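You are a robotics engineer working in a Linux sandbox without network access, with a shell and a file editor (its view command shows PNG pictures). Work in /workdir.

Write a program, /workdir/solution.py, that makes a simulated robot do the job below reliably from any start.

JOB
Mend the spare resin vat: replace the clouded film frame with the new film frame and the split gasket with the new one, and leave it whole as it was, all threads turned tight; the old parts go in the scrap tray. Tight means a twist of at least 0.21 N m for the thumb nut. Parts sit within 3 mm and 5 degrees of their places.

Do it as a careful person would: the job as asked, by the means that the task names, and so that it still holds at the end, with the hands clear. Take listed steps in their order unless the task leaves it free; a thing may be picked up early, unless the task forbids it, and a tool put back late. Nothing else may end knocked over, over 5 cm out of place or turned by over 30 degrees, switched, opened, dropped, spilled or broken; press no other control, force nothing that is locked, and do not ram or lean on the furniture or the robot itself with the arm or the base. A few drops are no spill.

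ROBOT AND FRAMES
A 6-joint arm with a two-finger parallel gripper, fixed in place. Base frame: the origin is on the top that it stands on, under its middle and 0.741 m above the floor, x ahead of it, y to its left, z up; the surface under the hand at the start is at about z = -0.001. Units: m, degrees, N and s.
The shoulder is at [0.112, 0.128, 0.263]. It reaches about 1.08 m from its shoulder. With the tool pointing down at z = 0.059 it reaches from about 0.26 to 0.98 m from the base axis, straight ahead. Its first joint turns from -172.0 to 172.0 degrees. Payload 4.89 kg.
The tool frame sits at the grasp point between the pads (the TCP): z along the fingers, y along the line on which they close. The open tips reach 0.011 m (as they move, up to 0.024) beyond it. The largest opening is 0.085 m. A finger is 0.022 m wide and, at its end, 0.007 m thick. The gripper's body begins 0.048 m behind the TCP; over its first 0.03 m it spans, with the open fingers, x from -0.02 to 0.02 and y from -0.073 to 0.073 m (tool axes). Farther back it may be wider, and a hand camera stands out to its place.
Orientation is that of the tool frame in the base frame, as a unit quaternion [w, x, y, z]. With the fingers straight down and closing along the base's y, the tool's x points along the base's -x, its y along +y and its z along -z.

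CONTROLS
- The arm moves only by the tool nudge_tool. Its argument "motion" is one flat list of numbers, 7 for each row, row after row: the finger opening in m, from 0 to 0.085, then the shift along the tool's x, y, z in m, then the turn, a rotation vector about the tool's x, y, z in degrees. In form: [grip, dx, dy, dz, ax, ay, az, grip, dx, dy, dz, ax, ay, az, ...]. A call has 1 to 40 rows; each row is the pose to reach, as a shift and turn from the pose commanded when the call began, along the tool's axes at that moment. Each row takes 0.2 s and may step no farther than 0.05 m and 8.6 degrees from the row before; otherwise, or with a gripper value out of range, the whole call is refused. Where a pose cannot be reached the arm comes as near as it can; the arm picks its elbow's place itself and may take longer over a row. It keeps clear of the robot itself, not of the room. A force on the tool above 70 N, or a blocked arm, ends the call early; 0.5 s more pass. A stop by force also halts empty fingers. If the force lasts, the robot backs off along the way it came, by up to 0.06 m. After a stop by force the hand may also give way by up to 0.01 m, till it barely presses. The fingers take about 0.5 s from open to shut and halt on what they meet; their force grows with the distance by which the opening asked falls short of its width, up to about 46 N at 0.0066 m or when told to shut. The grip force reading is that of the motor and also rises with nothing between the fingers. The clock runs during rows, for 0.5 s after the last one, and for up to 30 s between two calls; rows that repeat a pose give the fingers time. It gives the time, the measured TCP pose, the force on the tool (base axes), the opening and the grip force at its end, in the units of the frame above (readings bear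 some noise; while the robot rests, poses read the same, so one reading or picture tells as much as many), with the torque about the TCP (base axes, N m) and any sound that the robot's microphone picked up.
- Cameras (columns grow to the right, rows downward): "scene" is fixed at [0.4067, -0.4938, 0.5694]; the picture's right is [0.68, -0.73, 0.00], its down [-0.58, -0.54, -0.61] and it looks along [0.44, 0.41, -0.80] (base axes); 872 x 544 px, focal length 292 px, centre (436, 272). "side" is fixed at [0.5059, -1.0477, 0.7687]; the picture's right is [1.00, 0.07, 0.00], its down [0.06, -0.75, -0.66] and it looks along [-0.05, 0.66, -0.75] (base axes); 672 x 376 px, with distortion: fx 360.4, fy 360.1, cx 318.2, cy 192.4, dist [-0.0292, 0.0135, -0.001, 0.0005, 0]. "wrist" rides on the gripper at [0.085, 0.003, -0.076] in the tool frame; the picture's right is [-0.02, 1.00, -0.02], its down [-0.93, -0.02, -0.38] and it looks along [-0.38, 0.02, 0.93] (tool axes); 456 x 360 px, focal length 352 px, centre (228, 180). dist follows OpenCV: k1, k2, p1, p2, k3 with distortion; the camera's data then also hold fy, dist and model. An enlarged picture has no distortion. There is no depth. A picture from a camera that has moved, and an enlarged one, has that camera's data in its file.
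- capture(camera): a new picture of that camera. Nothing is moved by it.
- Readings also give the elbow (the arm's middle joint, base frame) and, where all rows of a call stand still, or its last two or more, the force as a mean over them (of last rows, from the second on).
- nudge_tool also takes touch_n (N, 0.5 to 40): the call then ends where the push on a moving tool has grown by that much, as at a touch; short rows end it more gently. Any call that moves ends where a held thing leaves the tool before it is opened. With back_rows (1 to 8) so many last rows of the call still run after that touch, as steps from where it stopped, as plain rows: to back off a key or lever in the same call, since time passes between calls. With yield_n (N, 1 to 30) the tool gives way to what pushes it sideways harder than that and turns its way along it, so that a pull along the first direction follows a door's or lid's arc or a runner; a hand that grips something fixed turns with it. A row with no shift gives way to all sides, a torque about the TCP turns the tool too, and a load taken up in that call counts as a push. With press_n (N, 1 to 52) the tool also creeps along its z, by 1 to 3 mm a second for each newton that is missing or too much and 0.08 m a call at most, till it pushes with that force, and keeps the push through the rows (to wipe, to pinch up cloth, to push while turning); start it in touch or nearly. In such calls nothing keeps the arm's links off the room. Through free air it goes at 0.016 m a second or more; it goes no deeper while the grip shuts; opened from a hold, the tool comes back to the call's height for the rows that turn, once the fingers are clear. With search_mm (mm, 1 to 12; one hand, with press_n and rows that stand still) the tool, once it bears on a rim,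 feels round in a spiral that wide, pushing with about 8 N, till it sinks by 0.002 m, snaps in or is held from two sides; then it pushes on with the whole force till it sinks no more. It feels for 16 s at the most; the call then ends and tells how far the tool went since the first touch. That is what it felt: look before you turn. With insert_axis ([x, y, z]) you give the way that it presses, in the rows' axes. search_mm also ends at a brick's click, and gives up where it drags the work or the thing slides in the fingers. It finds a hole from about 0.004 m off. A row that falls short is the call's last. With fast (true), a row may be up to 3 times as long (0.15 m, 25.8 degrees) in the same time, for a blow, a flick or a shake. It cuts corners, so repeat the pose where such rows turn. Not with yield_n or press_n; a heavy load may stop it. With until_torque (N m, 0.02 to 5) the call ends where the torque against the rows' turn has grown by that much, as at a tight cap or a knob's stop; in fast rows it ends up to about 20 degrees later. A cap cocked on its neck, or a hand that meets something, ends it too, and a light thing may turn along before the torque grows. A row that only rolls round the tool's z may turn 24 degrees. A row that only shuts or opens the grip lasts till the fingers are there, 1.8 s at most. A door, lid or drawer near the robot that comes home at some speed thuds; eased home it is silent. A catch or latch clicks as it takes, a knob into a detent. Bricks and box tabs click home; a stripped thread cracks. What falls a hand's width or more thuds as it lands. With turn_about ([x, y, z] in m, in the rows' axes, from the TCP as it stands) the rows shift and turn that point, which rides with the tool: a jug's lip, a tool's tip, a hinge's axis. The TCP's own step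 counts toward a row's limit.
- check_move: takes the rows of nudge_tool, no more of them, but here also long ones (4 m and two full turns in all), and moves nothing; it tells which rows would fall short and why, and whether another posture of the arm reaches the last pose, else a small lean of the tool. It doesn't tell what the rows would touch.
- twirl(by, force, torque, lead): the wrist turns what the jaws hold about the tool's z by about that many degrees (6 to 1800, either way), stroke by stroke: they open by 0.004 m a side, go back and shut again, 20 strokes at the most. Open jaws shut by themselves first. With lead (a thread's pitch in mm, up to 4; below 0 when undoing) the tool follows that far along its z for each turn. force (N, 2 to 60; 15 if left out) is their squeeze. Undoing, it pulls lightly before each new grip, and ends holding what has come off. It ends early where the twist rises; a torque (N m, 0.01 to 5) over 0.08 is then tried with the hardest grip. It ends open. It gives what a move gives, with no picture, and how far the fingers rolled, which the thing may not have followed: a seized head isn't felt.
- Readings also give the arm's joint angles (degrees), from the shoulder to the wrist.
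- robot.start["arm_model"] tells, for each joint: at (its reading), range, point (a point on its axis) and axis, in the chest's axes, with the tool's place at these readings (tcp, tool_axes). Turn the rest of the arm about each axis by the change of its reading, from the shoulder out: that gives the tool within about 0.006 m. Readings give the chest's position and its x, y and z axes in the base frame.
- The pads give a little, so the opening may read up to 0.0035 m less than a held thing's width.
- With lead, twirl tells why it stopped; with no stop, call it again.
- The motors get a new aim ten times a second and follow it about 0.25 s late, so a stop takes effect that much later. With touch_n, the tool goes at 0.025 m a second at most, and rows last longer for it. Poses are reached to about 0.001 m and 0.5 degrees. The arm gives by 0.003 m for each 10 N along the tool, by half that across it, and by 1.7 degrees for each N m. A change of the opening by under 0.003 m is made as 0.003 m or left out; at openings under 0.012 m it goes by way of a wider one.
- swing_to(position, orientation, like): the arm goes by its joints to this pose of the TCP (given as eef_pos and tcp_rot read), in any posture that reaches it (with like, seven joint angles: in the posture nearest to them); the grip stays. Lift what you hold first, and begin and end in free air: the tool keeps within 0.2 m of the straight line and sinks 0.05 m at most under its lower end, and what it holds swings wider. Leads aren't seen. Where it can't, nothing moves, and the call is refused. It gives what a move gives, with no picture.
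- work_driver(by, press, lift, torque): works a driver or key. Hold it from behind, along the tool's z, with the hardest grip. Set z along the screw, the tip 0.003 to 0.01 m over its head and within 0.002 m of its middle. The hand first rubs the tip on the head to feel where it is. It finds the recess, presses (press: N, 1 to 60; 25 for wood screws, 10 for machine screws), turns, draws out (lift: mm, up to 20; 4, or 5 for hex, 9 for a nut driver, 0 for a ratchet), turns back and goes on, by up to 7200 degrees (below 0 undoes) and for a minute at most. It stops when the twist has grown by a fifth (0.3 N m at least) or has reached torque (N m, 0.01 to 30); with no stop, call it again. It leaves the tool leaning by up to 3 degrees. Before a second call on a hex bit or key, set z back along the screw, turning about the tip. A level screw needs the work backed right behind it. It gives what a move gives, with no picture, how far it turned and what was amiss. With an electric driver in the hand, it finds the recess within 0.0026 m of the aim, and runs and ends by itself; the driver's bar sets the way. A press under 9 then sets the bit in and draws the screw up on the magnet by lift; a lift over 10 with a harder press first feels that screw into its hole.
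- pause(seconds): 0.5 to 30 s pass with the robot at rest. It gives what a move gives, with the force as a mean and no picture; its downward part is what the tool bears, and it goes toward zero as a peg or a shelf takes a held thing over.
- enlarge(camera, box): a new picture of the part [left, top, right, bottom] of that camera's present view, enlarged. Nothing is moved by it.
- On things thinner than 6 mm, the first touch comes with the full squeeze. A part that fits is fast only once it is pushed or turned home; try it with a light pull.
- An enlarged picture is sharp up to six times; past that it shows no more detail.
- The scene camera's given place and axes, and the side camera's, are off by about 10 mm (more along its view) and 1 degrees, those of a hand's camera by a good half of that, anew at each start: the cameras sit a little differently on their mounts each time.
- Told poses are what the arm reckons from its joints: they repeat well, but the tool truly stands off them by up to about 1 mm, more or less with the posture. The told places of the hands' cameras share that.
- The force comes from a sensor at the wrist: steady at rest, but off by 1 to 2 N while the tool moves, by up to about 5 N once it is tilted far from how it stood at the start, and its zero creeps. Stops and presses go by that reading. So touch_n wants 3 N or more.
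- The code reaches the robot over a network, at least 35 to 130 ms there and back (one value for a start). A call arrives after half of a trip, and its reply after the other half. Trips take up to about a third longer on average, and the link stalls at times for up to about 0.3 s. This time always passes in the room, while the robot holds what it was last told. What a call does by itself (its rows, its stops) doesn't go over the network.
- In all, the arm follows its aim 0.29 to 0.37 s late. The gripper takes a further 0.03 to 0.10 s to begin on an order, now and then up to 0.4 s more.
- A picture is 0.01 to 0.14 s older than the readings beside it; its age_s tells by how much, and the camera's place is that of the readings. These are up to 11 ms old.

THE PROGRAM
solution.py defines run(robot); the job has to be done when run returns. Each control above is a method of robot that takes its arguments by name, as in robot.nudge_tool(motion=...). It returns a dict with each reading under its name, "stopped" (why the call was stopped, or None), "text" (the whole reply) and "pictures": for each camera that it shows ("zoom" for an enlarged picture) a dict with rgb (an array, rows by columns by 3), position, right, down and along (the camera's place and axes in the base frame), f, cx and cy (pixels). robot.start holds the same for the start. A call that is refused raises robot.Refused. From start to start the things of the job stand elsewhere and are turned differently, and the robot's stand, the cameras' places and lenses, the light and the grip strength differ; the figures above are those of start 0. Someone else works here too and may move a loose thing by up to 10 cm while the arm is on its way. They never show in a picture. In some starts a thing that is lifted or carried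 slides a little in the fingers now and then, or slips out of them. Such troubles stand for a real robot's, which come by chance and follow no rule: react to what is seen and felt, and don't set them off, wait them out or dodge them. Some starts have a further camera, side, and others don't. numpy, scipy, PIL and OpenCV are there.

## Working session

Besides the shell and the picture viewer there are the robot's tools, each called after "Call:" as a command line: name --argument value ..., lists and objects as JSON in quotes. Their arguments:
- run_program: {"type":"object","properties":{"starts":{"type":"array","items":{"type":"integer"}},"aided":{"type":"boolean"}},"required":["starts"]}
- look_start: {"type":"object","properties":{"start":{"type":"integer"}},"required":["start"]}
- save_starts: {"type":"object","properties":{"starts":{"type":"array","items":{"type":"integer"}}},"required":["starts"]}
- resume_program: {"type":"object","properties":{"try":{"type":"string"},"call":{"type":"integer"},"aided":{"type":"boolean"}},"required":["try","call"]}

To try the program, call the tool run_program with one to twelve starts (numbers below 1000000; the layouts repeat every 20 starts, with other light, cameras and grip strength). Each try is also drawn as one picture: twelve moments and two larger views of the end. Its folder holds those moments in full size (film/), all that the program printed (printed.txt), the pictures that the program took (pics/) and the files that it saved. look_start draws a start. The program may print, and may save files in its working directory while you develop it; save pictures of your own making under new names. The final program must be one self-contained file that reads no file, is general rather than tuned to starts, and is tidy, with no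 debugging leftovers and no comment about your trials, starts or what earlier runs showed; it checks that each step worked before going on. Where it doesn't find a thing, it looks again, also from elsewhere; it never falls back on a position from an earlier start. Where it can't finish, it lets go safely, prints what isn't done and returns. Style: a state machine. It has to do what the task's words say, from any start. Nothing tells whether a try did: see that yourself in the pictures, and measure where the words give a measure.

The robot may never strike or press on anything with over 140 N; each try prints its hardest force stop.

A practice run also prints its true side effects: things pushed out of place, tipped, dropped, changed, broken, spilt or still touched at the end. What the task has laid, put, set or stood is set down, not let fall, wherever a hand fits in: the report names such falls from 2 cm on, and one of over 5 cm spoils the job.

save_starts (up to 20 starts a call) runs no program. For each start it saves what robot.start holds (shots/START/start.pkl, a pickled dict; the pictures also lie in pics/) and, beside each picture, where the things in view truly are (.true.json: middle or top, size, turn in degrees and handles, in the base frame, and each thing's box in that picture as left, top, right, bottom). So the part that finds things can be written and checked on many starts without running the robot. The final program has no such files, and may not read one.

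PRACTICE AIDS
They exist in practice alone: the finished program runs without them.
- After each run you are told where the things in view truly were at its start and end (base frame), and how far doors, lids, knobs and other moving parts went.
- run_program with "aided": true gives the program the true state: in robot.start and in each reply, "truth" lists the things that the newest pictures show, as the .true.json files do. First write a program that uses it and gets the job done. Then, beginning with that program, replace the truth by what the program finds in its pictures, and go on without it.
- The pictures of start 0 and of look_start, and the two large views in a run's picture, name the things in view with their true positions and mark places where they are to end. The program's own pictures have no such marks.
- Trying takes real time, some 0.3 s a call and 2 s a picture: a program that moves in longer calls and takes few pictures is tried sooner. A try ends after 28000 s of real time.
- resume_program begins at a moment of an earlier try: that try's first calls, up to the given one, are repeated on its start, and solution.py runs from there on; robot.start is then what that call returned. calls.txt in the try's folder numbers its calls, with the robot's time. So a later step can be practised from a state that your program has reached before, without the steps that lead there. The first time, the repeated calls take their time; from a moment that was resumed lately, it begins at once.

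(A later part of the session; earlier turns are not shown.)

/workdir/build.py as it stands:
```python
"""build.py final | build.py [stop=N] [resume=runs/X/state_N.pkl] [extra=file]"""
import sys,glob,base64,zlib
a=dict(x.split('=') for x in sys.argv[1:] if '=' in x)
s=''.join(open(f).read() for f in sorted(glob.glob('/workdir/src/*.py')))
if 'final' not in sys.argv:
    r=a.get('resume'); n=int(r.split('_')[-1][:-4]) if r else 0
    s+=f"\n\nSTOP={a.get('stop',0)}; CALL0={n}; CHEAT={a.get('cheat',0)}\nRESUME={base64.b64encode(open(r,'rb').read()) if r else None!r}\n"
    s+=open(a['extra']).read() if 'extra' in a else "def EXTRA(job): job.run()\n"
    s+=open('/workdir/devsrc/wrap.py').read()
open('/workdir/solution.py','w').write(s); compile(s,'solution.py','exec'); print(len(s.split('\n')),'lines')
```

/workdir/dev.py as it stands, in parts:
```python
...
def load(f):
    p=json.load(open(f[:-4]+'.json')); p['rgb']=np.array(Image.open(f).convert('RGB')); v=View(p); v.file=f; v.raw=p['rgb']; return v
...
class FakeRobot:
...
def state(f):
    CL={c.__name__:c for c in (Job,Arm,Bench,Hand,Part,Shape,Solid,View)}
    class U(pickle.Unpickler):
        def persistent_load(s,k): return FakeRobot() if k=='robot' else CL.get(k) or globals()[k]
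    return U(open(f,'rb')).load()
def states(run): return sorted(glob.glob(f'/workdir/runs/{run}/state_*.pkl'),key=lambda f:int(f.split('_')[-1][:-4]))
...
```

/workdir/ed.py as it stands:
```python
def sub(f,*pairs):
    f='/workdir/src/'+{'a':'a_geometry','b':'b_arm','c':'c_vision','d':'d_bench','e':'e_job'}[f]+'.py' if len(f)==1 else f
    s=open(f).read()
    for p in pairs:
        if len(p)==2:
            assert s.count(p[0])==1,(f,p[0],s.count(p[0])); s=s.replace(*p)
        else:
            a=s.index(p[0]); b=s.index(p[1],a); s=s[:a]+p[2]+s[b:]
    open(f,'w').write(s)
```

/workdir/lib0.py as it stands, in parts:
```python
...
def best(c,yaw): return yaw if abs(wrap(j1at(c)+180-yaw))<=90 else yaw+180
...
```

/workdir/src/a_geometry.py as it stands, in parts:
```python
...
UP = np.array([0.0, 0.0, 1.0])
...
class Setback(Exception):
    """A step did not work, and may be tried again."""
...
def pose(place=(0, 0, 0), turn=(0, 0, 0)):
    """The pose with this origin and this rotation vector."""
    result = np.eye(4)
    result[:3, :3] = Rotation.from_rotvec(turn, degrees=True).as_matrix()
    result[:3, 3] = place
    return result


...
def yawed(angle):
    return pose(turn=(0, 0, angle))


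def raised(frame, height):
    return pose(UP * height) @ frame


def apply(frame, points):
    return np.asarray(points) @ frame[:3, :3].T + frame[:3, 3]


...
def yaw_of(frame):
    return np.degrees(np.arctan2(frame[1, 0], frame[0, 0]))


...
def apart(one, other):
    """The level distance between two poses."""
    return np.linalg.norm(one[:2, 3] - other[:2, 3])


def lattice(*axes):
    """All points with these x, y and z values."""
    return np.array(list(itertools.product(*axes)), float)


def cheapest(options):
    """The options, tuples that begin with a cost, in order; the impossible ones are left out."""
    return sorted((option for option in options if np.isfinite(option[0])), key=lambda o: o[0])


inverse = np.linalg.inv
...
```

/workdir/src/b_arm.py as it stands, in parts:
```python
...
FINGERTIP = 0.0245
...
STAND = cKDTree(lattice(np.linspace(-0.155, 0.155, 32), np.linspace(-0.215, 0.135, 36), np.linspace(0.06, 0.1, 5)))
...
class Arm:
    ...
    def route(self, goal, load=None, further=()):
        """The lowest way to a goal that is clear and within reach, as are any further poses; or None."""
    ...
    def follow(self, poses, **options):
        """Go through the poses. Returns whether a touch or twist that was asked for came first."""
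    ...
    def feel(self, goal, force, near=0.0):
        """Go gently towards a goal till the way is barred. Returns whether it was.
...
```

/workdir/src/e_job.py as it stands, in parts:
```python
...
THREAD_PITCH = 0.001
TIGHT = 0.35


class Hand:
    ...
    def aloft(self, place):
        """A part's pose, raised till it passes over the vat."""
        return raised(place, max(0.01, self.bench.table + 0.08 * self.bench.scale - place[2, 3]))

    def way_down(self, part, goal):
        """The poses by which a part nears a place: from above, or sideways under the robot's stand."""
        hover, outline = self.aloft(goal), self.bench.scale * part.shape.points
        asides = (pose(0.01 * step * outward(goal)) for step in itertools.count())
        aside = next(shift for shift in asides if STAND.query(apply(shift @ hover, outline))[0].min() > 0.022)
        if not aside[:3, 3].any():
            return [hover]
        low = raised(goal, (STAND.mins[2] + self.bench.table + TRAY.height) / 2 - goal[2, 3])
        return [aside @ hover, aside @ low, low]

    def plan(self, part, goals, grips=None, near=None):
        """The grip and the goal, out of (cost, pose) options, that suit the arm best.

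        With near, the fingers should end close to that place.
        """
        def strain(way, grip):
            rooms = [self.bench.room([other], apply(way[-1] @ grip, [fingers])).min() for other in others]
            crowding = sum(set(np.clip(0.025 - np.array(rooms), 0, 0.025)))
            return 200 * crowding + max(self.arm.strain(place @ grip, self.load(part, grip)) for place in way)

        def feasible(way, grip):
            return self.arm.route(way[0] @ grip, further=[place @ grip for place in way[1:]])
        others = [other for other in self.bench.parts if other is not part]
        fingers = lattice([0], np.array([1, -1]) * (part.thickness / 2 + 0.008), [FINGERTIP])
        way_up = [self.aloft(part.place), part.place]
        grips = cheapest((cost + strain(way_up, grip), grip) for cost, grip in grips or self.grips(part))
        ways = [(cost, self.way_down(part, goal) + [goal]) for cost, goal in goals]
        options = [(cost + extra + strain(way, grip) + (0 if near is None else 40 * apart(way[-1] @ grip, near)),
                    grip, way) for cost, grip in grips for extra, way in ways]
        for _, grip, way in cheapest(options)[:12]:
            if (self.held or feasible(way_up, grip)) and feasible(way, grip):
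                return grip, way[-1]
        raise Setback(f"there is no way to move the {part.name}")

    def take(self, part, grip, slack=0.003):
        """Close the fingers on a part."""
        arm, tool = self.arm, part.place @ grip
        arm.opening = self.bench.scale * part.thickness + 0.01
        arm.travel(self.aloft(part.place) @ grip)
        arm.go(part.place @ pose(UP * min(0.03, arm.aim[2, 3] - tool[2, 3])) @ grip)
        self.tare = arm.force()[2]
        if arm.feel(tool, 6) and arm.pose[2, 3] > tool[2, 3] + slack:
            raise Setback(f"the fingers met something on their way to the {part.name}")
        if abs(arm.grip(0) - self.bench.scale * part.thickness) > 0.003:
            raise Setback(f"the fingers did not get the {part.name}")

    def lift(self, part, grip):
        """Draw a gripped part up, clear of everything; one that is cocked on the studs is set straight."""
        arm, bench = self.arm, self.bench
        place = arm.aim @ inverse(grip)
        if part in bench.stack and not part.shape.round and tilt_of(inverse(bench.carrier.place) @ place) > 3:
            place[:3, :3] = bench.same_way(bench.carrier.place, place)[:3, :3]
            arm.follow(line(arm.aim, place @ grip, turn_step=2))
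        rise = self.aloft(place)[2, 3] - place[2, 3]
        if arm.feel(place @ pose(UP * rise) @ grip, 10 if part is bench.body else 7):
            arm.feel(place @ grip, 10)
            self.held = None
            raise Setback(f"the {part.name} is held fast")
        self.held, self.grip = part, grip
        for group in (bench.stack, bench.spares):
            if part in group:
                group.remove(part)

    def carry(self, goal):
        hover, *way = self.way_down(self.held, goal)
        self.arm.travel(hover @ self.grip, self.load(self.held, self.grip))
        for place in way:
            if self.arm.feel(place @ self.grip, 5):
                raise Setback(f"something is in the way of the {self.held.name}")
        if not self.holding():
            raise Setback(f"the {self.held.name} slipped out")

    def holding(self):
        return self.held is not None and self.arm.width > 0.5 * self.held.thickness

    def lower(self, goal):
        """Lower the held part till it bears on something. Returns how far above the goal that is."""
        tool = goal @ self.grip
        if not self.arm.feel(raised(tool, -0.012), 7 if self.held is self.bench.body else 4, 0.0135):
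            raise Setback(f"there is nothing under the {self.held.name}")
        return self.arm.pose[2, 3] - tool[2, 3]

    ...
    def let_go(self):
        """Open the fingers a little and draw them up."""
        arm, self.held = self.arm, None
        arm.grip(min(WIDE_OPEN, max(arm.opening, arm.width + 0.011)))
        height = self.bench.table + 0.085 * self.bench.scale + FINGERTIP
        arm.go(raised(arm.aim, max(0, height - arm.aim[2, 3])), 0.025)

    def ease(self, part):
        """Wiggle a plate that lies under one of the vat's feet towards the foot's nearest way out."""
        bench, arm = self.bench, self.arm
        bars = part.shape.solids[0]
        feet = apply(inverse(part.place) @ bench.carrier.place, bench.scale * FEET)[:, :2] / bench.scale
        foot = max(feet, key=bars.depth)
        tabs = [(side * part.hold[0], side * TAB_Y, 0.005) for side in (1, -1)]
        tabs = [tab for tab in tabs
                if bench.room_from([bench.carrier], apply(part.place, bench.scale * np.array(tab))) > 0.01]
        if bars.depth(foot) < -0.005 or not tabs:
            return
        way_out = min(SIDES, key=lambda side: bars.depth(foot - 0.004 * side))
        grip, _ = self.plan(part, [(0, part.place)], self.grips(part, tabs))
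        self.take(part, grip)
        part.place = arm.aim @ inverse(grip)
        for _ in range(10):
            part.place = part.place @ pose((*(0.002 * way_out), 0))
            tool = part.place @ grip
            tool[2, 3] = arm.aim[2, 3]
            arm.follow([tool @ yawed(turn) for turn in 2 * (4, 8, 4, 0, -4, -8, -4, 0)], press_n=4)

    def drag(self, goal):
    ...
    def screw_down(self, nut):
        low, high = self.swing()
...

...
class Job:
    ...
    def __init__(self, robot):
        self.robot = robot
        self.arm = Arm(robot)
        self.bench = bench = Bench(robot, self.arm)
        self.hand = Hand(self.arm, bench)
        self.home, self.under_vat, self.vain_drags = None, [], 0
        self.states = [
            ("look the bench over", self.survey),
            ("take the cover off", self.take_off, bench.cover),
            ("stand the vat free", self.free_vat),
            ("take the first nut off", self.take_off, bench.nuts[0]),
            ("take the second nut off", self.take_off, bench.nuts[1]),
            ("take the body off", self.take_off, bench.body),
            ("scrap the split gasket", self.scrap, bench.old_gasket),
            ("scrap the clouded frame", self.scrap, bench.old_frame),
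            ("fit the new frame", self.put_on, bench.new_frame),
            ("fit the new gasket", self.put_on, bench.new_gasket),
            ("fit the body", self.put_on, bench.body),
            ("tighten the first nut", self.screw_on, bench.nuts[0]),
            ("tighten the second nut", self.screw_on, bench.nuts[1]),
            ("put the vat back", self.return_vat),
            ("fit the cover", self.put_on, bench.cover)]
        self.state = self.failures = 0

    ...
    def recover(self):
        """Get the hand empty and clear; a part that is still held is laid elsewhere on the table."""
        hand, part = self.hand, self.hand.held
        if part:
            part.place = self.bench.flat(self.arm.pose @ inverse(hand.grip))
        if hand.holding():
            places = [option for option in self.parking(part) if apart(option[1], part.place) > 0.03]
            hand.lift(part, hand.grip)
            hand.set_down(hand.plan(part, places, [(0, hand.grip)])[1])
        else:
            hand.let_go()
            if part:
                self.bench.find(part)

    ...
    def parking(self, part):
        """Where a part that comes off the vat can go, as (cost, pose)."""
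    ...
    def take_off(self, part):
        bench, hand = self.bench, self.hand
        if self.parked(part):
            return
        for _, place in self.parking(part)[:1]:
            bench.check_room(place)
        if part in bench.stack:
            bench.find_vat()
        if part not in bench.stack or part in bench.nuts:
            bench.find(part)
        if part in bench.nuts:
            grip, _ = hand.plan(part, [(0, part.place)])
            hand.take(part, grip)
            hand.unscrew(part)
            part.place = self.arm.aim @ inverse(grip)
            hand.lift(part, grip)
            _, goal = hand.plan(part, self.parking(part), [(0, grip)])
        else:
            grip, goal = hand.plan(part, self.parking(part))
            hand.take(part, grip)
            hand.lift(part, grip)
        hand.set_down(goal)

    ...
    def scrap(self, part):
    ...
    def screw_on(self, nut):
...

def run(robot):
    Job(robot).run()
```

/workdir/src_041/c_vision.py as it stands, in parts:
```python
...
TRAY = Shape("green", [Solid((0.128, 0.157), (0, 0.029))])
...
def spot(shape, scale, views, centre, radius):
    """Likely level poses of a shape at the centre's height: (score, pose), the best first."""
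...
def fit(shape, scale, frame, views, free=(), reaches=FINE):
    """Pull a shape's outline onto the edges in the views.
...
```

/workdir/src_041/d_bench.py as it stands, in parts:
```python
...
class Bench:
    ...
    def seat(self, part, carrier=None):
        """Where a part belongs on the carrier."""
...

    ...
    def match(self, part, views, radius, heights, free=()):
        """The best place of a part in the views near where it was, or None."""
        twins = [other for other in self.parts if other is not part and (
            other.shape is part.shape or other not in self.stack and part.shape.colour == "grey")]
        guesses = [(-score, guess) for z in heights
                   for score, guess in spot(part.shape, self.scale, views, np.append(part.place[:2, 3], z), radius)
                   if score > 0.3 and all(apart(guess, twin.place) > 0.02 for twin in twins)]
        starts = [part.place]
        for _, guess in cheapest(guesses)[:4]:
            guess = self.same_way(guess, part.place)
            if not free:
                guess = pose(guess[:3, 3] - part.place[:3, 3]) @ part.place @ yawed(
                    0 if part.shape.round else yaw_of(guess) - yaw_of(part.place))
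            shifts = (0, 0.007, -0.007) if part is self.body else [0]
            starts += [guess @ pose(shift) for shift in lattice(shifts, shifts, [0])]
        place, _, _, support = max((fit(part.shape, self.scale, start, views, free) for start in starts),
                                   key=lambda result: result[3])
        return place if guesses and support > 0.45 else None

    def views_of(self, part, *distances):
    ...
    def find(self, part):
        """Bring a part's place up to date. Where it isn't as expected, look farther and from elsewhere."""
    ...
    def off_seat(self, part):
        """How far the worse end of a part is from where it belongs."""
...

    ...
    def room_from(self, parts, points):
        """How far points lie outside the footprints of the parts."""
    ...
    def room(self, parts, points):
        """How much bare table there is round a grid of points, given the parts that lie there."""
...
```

```bash
cd /workdir && cat > tmp/e2.py <<'EOF'
from ed import sub
sub('e',
# way in and out under the stand
('''        low = raised(goal, (STAND.mins[2] + self.bench.table + TRAY.height) / 2 - goal[2, 3])
''', '''        over_rim = (STAND.mins[2] + self.bench.table + TRAY.height) / 2
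        low = raised(goal, min(over_rim, STAND.mins[2] - 0.01 - self.bench.scale * part.shape.face) - goal[2, 3])
'''),
('    def plan(self', '    def take(', '''    def plan(self, part, goals, grips=None, near=None):
        """The grip and the goal, out of (cost, pose) options, that suit the arm best.

        With near, the fingers should end close to that place.
        """
        def strain(way, grip):
            rooms = [bench.room([other], apply(way[-1] @ grip, [fingers])).min() for other in others]
            crowding = sum(set(np.clip(0.025 - np.array(rooms), 0, 0.025)))
            return 200 * crowding + max(arm.strain(place @ grip, self.load(part, grip)) for place in way)

        def feasible(way, grip):
            return arm.route(way[0] @ grip, further=[place @ grip for place in (*way[1:], raised(way[-1], -OVERSHOOT))])
        arm, bench = self.arm, self.bench
        others = [other for other in bench.parts if other is not part]
        fingers = lattice([0], np.array([1, -1]) * (part.thickness / 2 + 0.008), [FINGERTIP])
        above, way_up = self.aloft(part.place), self.way_down(part, part.place) + [part.place]
        grips = [(0, self.grip)] if self.held else cheapest(
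            (cost + max(strain(way_up, grip), arm.strain(above @ grip)), grip) for cost, grip in grips or self.grips(part))
        ways = [(cost, self.way_down(part, goal) + [goal]) for cost, goal in goals]
        options = [(cost + extra + strain(way, grip) + (0 if near is None else 40 * apart(way[-1] @ grip, near)),
                    grip, way) for cost, grip in grips for extra, way in ways]
        for _, grip, way in cheapest(options)[:30]:
            if (self.held or feasible([above] + way_up, grip)) and feasible(way, grip):
                return grip, way[-1]
        raise Setback(f"there is no way to move the {part.name}")

'''),
('''        rise = self.aloft(place)[2, 3] - place[2, 3]
        if arm.feel(place @ pose(UP * rise) @ grip, 10 if part is bench.body else 7):
            arm.feel(place @ grip, 10)
            self.held = None
            raise Setback(f"the {part.name} is held fast")
        self.held, self.grip = part, grip
        for group in (bench.stack, bench.spares):
            if part in group:
                group.remove(part)
''', '''        above, *way_out = self.way_down(part, place)[::-1]
        if arm.feel(place @ pose(UP * (above - place)[2, 3]) @ grip, 10 if part is bench.body else 7):
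            arm.feel(place @ grip, 10)
            self.held = None
            raise Setback(f"the {part.name} is held fast")
        self.held, self.grip = part, grip
        for group in (bench.stack, bench.spares):
            if part in group:
                group.remove(part)
        self.slide(way_out)

    def slide(self, way):
        for place in way:
            if self.arm.feel(place @ self.grip, 5):
                raise Setback(f"something is in the way of the {self.held.name}")
'''),
('''        for place in way:
            if self.arm.feel(place @ self.grip, 5):
                raise Setback(f"something is in the way of the {self.held.name}")
        if not self.holding():''', '''        self.slide(way)
        if not self.holding():'''),
('''raised(tool, -0.012), 7 if self.held is self.bench.body else 4, 0.0135):''', '''raised(tool, -OVERSHOOT), 7 if self.held is self.bench.body else 4, OVERSHOOT + 0.0015):'''),
('TIGHT = 0.35\n', 'TIGHT = 0.35\nOVERSHOOT = 0.012\n'),
('hand.plan(part, places, [(0, hand.grip)])[1]', 'hand.plan(part, places)[1]'),
('hand.plan(part, self.parking(part), [(0, grip)])', 'hand.plan(part, self.parking(part))'),
# ease
('''        part.place = arm.aim @ inverse(grip)
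        for _ in range(10):''', '''        part.place = raised(arm.aim @ inverse(grip), 0.002)
        for _ in range(10):'''),
('''            tool = part.place @ grip
            tool[2, 3] = arm.aim[2, 3]
            arm.follow([tool @ yawed(turn) for turn in 2 * (4, 8, 4, 0, -4, -8, -4, 0)], press_n=4)
''', '''            arm.follow([part.place @ grip @ yawed(turn) for turn in 2 * (0, 4, 8, 4, 0, -4, -8, -4) + (0,)])
'''),
# final check
('''            ("fit the cover", self.put_on, bench.cover)]''', '''            ("fit the cover", self.put_on, bench.cover),
            ("check the work", self.inspect)]'''),
('''

def run(robot):''', '''
    def inspect(self):
        """See that the nuts are down in their seats and the old parts still in the tray; put right what isn't."""
        bench = self.bench
        for nut in bench.nuts:
            bench.find(nut)
            if bench.off_seat(nut) > 0.008:
                self.take_off(nut)
                self.screw_on(nut)
        for part in bench.worn:
            self.scrap(part)


def run(robot):'''))
sub('d',
('''        guesses = [(-score, guess) for z in heights
                   for score, guess in spot(part.shape, self.scale, views, np.append(part.place[:2, 3], z), radius)
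                   if score > 0.3 and all(apart(guess, twin.place) > 0.02 for twin in twins)]
''', '''        guesses = [(-score, guess) for z in heights
                   for score, guess in spot(part.shape, self.scale, views, np.append(part.place[:2, 3], z), radius)
                   if score > 0.3 and not a_twin(guess)]
'''),
('''        twins = [other for other in self.parts if other is not part and (
            other.shape is part.shape or other not in self.stack and part.shape.colour == "grey")]
''', '''        def a_twin(place):
            return any(apart(place, other.place) < 0.02 for other in self.parts if other is not part and (
                other.shape is part.shape or other not in self.stack and part.shape.colour == "grey"))
'''),
('''        place, _, _, support = max((fit(part.shape, self.scale, start, views, free) for start in starts),
                                   key=lambda result: result[3])
        return place if guesses and support > 0.45 else None
''', '''        fits = [fit(part.shape, self.scale, start, views, free) for start in starts]
        found = cheapest((-support, place) for place, _, _, support in fits if support > 0.45 and not a_twin(place))
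        return found[0][1] if guesses and found else None
'''))
EOF
PYTHONPATH=. python3 tmp/e2.py && python3 build.py && cat dev.py && ./lg 046_start142 815 836 "found|plan|fit" | cut -c1-150;  ./lg 046_start142 852 900 "found|plan|lowered" | cut -c1-150
```

```text
1587 lines
import json,glob,os,sys,pickle,time
exec(''.join(open(f).read() for f in sorted(glob.glob('/workdir/src/*.py'))))
from PIL import Image
np.set_printoptions(suppress=True,precision=4,linewidth=200)
def load(f):
    p=json.load(open(f[:-4]+'.json')); p['rgb']=np.array(Image.open(f).convert('RGB')); v=View(p); v.file=f; v.raw=p['rgb']; return v
def layout(n):
    T={}
    for d in glob.glob('/workdir/shots/*'):
        if int(d.split('/')[-1])%20!=n%20: continue
        for f in glob.glob(d+'/pics/*.true.json'):
            for t in json.load(open(f))['things']:
                if 'centre' in t or t['name'] not in T: T[t['name']]=t
                if t['name']=='thumb nut': T.setdefault('nuts',set()).add(tuple(t['centre']))
    return T
def draw(v,items,k=3,crop=True):
    im=cv2.resize(v.raw,None,fx=k,fy=k,interpolation=cv2.INTER_CUBIC); allp=[]
    for shape,s,fr in items:
        pts=shape.edges(apply(inverse(fr),v.frame[:3,3])/s)[0]
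        for p in v.project(apply(fr,s*pts)):
            q=(p+.5)*k-.5; cv2.circle(im,tuple(int(round(x)) for x in q),1,(0,255,0),-1); allp.append(q)
    if crop and allp:
        a=np.maximum(np.min(allp,0)-20,0).astype(int); b=(np.max(allp,0)+20).astype(int); im=im[a[1]:b[1],a[0]:b[0]]
    return im
def sheet(ims,cols,out='/workdir/tmp/m.png'):
    w=max(i.shape[1] for i in ims); h=max(i.shape[0] for i in ims); M=np.zeros((h*((len(ims)+cols-1)//cols),w*cols,3),np.uint8)
    for k,i in enumerate(ims): M[k//cols*h:k//cols*h+i.shape[0],k%cols*w:k%cols*w+i.shape[1]]=i if i.ndim==3 else i[...,None]
    Image.fromarray(M).save(out)
def hide_fingers(v):
    # nominal mount, for offline use
    M=np.eye(4); M[:3]=np.array([[-0.02,1,-0.02],[-0.93,-0.02,-0.38],[-0.38,0.02,0.93],[0.085,0.003,-0.076]]).T
    tool=v.frame@inverse(M)
    for sd in(1,-1): v.hide(apply(tool,list(itertools.product((-.03,.022),(sd*.033,sd*.09),(-.03,.018)))))
    return v
def sides(shape,s,f,vs,reach=4):
    "median outward residual in mm for each straight run of the outline"
    D={}
    for v in vs:
        pts,edges,across,_=match_edges(shape,s,f,v,v.frame,reach)
        idx=cKDTree(shape.points).query(pts)[1]; nr=shape.normals[idx]
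        p0=v.project(apply(f,s*pts)); g=np.sum((v.project(apply(f,s*(pts+.001*nr)))-p0)*across,1)
        for p,n,r in zip(pts,nr,np.sum((edges-p0)*across,1)/g):
            key=('r',round(float(p[2]*1000),1)) if shape.round or 0.01<abs(n[0])<.99 else ('xy'[int(abs(n[1])>.5)],round(float(p@n*1000),1),round(float(p[2]*1000),1))
            D.setdefault(key,[]).append(r)
    return {k:(round(float(np.median(r)),2),len(r)) for k,r in sorted(D.items()) if len(r)>9}
def true_s(T): return (T['new gasket']['size'][0]+T['vat carrier']['size'][0]+T['dust cover']['size'][0]+T['vat carrier']['size'][1]+T['new gasket']['size'][1])/(.203+.2107+.1376+.1207+.117)
import io
class FakeRobot:
    class Refused(Exception): pass
def state(f):
    CL={c.__name__:c for c in (Job,Arm,Bench,Hand,Part,Shape,Solid,View)}
    class U(pickle.Unpickler):
        def persistent_load(s,k): return FakeRobot() if k=='robot' else CL.get(k) or globals()[k]
    return U(open(f,'rb')).load()
def states(run): return sorted(glob.glob(f'/workdir/runs/{run}/state_*.pkl'),key=lambda f:int(f.split('_')[-1][:-4]))
def wrists(run,E=None):
    vs=[hide_fingers(load(f)) for f in sorted(glob.glob(f'/workdir/runs/{run}/pics/*wrist.png'),key=lambda f:int(os.path.basename(f).split('_')[0]))[1:]]
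    if E is not None:
        for v in vs: v.frame=v.frame@E
    return vs
def case(f):
    c=pickle.load(open(f,'rb')); vs=[]
    for rgb,valid,frame,lens in c['views']:
        v=View.__new__(View); v.rgb=rgb.astype(np.float32); v.valid=valid.astype(np.float32); v.frame=frame; v.lens=lens; v.raw=np.clip(v.rgb*200,0,255).astype(np.uint8); vs.append(v)
    R=FakeRobot(); R.start=pickle.load(open('/workdir/shots/10/start.pkl','rb')); b=Bench(R,Arm(R)); b.scale=c['scale']; b.table=c['table']
    for p,pl in zip(b.parts,c['places']): p.place=pl
    b.stack=[b.parts[i] for i in c['stack']]
    return b,b.parts[c['i']],vs,c
def cases(pat): return sorted(glob.glob(f'/workdir/runs/{pat}/case_*.pkl'),key=lambda f:(f.split('/')[-2],int(f.split('_')[-1][:-4])))
def cerr(b,part,place,t):
    if place is None or t is None: return None
    return np.append((apply(place,(0,0,b.scale*part.shape.height/2))-t['centre'])*1000,0 if part.shape.round else wrap(yaw_of(place)-t['yaw'],180)).round(1)
def plan_view(b,extra=(),k=4):
    im=cv2.resize(np.uint8((b.open_table>0)*200+30),None,fx=k,fy=k,interpolation=0); im=np.dstack([im]*3)
    P=lambda p:np.round(((np.array(p)-b.map[0,0])[...,:2]/MAP_CELL+.5)*k).astype(np.int32)
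    C=dict(red=(255,60,0),blue=(0,80,255),black=(0,0,0),grey=(120,120,120),yellow=(200,160,0),brown=(120,80,0))
    for sh,pl,c in [(p.shape,p.place,C[p.shape.colour]) for p in b.parts]+[(s,p,(0,170,0)) for s,p in extra]:
        for q in P(apply(pl,b.scale*sh.points)): cv2.circle(im,tuple(q.tolist()),1,c,-1)
    for r in (.36,.9,1.0): cv2.circle(im,tuple(P(SHOULDER).tolist()),int(r/MAP_CELL*k),(0,200,200))
    return im[::-1][20*k:-20*k,20*k:-20*k].copy()
[818 1097s] fit black 2 (285.0,598.5,9.4 y82.3 t0.0) scale [0.992 0.992] sup 0.68
[818 1097s] fit black 2 (285.0,598.6,9.4 y82.3 t0.0) scale [0.992 0.992] sup 0.68
[818 1097s] fit black 2 (285.0,598.6,9.4 y82.3 t0.0) scale [0.992 0.992] sup 0.68
[818 1097s] fit black 2 (292.6,597.5,9.4 y82.2 t0.0) scale [0.992 0.992] sup 0.34
[818 1097s] fit black 2 (285.0,598.5,9.4 y82.3 t0.0) scale [0.992 0.992] sup 0.67
[818 1097s] fit black 2 (285.0,598.5,9.4 y82.3 t0.0) scale [0.992 0.992] sup 0.67
[818 1097s] fit black 2 (292.6,597.5,9.4 y82.2 t0.0) scale [0.992 0.992] sup 0.34
[818 1097s] fit black 2 (284.1,591.4,9.4 y82.3 t0.0) scale [0.992 0.992] sup 0.49
[818 1097s] fit black 2 (284.1,591.4,9.4 y82.3 t0.0) scale [0.992 0.992] sup 0.49
[818 1097s] fit black 2 (293.5,591.0,9.4 y84.1 t0.0) scale [0.992 0.992] sup 0.16
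[818 1097s] found vat body (285.0,598.6,9.4 y82.3 t0.0) 
[818 1097s] STATE fit the cover
[825 1105s] fit black 2 (285.0,598.1,9.4 y82.2 t0.0) scale [0.992 0.992] sup 0.69
[825 1105s] fit black 2 (285.0,598.1,9.4 y82.2 t0.0) scale [0.992 0.992] sup 0.69
[825 1105s] fit black 2 (285.0,598.1,9.4 y82.2 t0.0) scale [0.992 0.992] sup 0.69
[825 1105s] fit black 2 (285.0,598.1,9.4 y82.2 t0.0) scale [0.992 0.992] sup 0.69
[825 1105s] fit black 2 (285.0,598.1,9.4 y82.2 t0.0) scale [0.992 0.992] sup 0.69
[825 1105s] fit black 2 (285.0,598.1,9.4 y82.2 t0.0) scale [0.992 0.992] sup 0.69
[825 1105s] fit black 2 (285.0,598.1,9.4 y82.2 t0.0) scale [0.992 0.992] sup 0.68
[825 1105s] fit black 2 (285.0,598.1,9.4 y82.2 t0.0) scale [0.992 0.992] sup 0.68
[825 1105s] fit black 2 (285.0,598.1,9.4 y82.2 t0.0) scale [0.992 0.992] sup 0.68
[825 1105s] fit black 2 (285.0,598.1,9.4 y82.2 t0.0) scale [0.992 0.992] sup 0.68
[825 1105s] found vat body (285.0,598.1,9.4 y82.2 t0.0) 
[832 1114s] fit red 2 (230.4,794.2,-6.5 y60.6 t0.0) scale [0.992 0.992] sup 0.88
[832 1114s] fit red 2 (230.4,794.2,-6.5 y60.6 t0.0) scale [0.992 0.992] sup 0.87
[832 1114s] found dust cover (230.4,794.2,-6.5 y60.6 t0.0) 
[834 1114s] plan dust cover grip (-0.0,-0.0,36.9 y180.0 t0.0) goal (285.0,598.6,36.2 y82.3 t0.0) strain [0.0, 0.0]
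[853 1176s] plan dust cover grip (-0.0,-0.0,36.9 y180.0 t0.0) goal (150.0,629.0,-6.5 y81.0 t0.0) strain [0.0, 0.0]
[857 1184s] lowered dust cover 3.7
[866 1197s] found vat body (287.4,596.4,9.4 y80.6 t0.0) 
[873 1206s] found dust cover (150.3,627.4,-6.5 y81.6 t0.0) 
[875 1206s] plan dust cover grip (-0.0,-0.0,36.9 y180.0 t0.0) goal (287.4,596.4,36.2 y80.6 t0.0) strain [0.0, 0.0]
[885 1225s] lowered dust cover 0.0
[894 1237s] found dust cover (287.4,596.6,36.2 y80.7 t0.0) 
```

```bash
cd /workdir && cat > tmp/e3.py <<'EOF'
from ed import sub
sub('e',
('''        for nut in bench.nuts:
            bench.find(nut)
            if bench.off_seat(nut) > 0.008:
                self.take_off(nut)
                self.screw_on(nut)
''', '''        for nut in bench.nuts:
            bench.find(nut)
            if bench.off_seat(nut) > 0.006:
                bench.stack = [part for part in bench.stack if part is not nut]
                self.screw_on(nut)
'''),
('''        hand.screw_down(nut)
        hand.let_go()
''', '''        hand.screw_down(nut)
        nut.place = bench.seat(nut)
        hand.let_go()
'''))
EOF
PYTHONPATH=. python3 tmp/e3.py && cat > tmp/pert.py <<'EOF'
from dev import *
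import multiprocessing as mp
FakeRobot.check_move=lambda s,motion:{}
P=lambda p:(*(p[:2,3]*1000).round().astype(int).tolist(),round(yaw_of(p)))
def one(r):
    rng=np.random.default_rng(1); out=[]; n=0
    seen=set()
    for f in states(r):
        j=state(f); b=j.bench; h=j.hand
        name,act,*a=j.states[j.state]
        if act.__name__ not in('put_on','screw_on') or j.state in seen: continue
        seen.add(j.state); part=a[0]; p0=part.place; h.held=None
        for k in range(8):
            a=k*np.pi/4+rng.uniform(0,.7); part.place=pose(rng.uniform(.07,.1)*np.array([np.cos(a),np.sin(a),0]))@p0
            if b.room([o for o in b.parts if o is not part],apply(part.place,b.scale*part.shape.points[None])).min()<=0 and STAND.query(part.place[:3,3])[0]>.15: continue
            if b.room_from([o for o in b.parts if o is not part],apply(part.place,b.scale*part.shape.points)).min()<=0: continue
            n+=1
            try:
                g,goal=h.plan(part,[(0,b.seat(part)@yawed(t)) for t in range(0,360,90 if part.shape.round else 180)])
                gap=j.arm.gap(part.place@g)
                if gap<.005: out.append(f"   tight {part.name} {P(p0)}->{P(part.place)} gap {gap:.3f}")
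            except Setback: out.append(f"   NOWAY {part.name} {P(p0)}->{P(part.place)}")
    return f"{r} {n} tested"+''.join('\n'+o for o in out)
R={}
for d in sorted(glob.glob('runs/03[34]_*')+glob.glob('runs/046_*')):
    r=os.path.basename(d)
    if len(states(r))>=15 and 'mended' in open(d+'/printed.txt').read(): R[int(r.split('start')[1])%20]=r
with mp.Pool(8) as p:
    for o in p.imap(one,[R[k] for k in sorted(R)]): print(o,flush=True)
EOF
nproc; time ./py tmp/pert.py
```

```text
2
046_start142 16 tested
   tight thumb nut (365, 529, 47)->(459, 539, 47) gap -0.011
   tight thumb nut (375, 584, 40)->(419, 497, 40) gap -0.002
   tight thumb nut (375, 584, 40)->(470, 564, 40) gap -0.008
046_start143 14 tested
046_start145 18 tested
033_start48 18 tested
   NOWAY new gasket (320, -218, 136)->(231, -175, 136)
046_start149 5 tested
046_start171 21 tested
046_start192 21 tested
046_start155 15 tested
real	0m23.382s
user	0m33.897s
sys	0m0.529s
```

```bash
cd /workdir && cat > tmp/e4.py <<'EOF'
from ed import sub
sub('e',
('''        low = raised(goal, min(over_rim, STAND.mins[2] - 0.01 - self.bench.scale * part.shape.face) - goal[2, 3])
''','''        under_stand = STAND.mins[2] - 0.01 - self.bench.scale * part.shape.height
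        low = raised(goal, (over_rim if part in self.bench.worn else under_stand) - goal[2, 3])
'''))
EOF
PYTHONPATH=. python3 tmp/e4.py; sed -i 's/len(states(r))>=15/len(states(r))>=12/; s/range(8):/range(16):/; s/np.pi\/4+/np.pi\/8+/' tmp/pert.py; time ./py tmp/pert.py
```

```text
046_start142 27 tested
   tight thumb nut (365, 529, 47)->(454, 536, 47) gap -0.009
   tight thumb nut (365, 529, 47)->(437, 505, 47) gap -0.009
   tight thumb nut (375, 584, 40)->(417, 502, 40) gap 0.001
   tight thumb nut (375, 584, 40)->(440, 534, 40) gap -0.001
   tight thumb nut (375, 584, 40)->(468, 562, 40) gap -0.007
046_start143 31 tested
046_start145 31 tested
033_start46 22 tested
   tight new gasket (880, 363, 10)->(964, 402, 10) gap -0.012
   tight new gasket (880, 363, 10)->(971, 368, 10) gap -0.035
   tight thumb nut (704, 288, 11)->(776, 264, 11) gap -0.002
   tight thumb nut (744, 323, 96)->(837, 301, 96) gap -0.002
033_start48 38 tested
046_start149 15 tested
034_start70 29 tested
046_start171 38 tested
046_start192 36 tested
034_start73 27 tested
   NOWAY new frame (238, -872, 99)->(296, -944, 99)
034_start74 35 tested
046_start155 22 tested
033_start56 29 tested
   tight new gasket (373, 850, 47)->(458, 890, 47) gap -0.034
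   tight new gasket (373, 850, 47)->(440, 922, 47) gap -0.009
   tight new gasket (373, 850, 47)->(432, 913, 47) gap -0.008
034_start77 34 tested
034_start78 44 tested
033_start59 28 tested
real	1m9.694s
user	1m54.785s
sys	0m0.564s
```

```bash
cd /workdir && python3 build.py
```

```text
1589 lines
```

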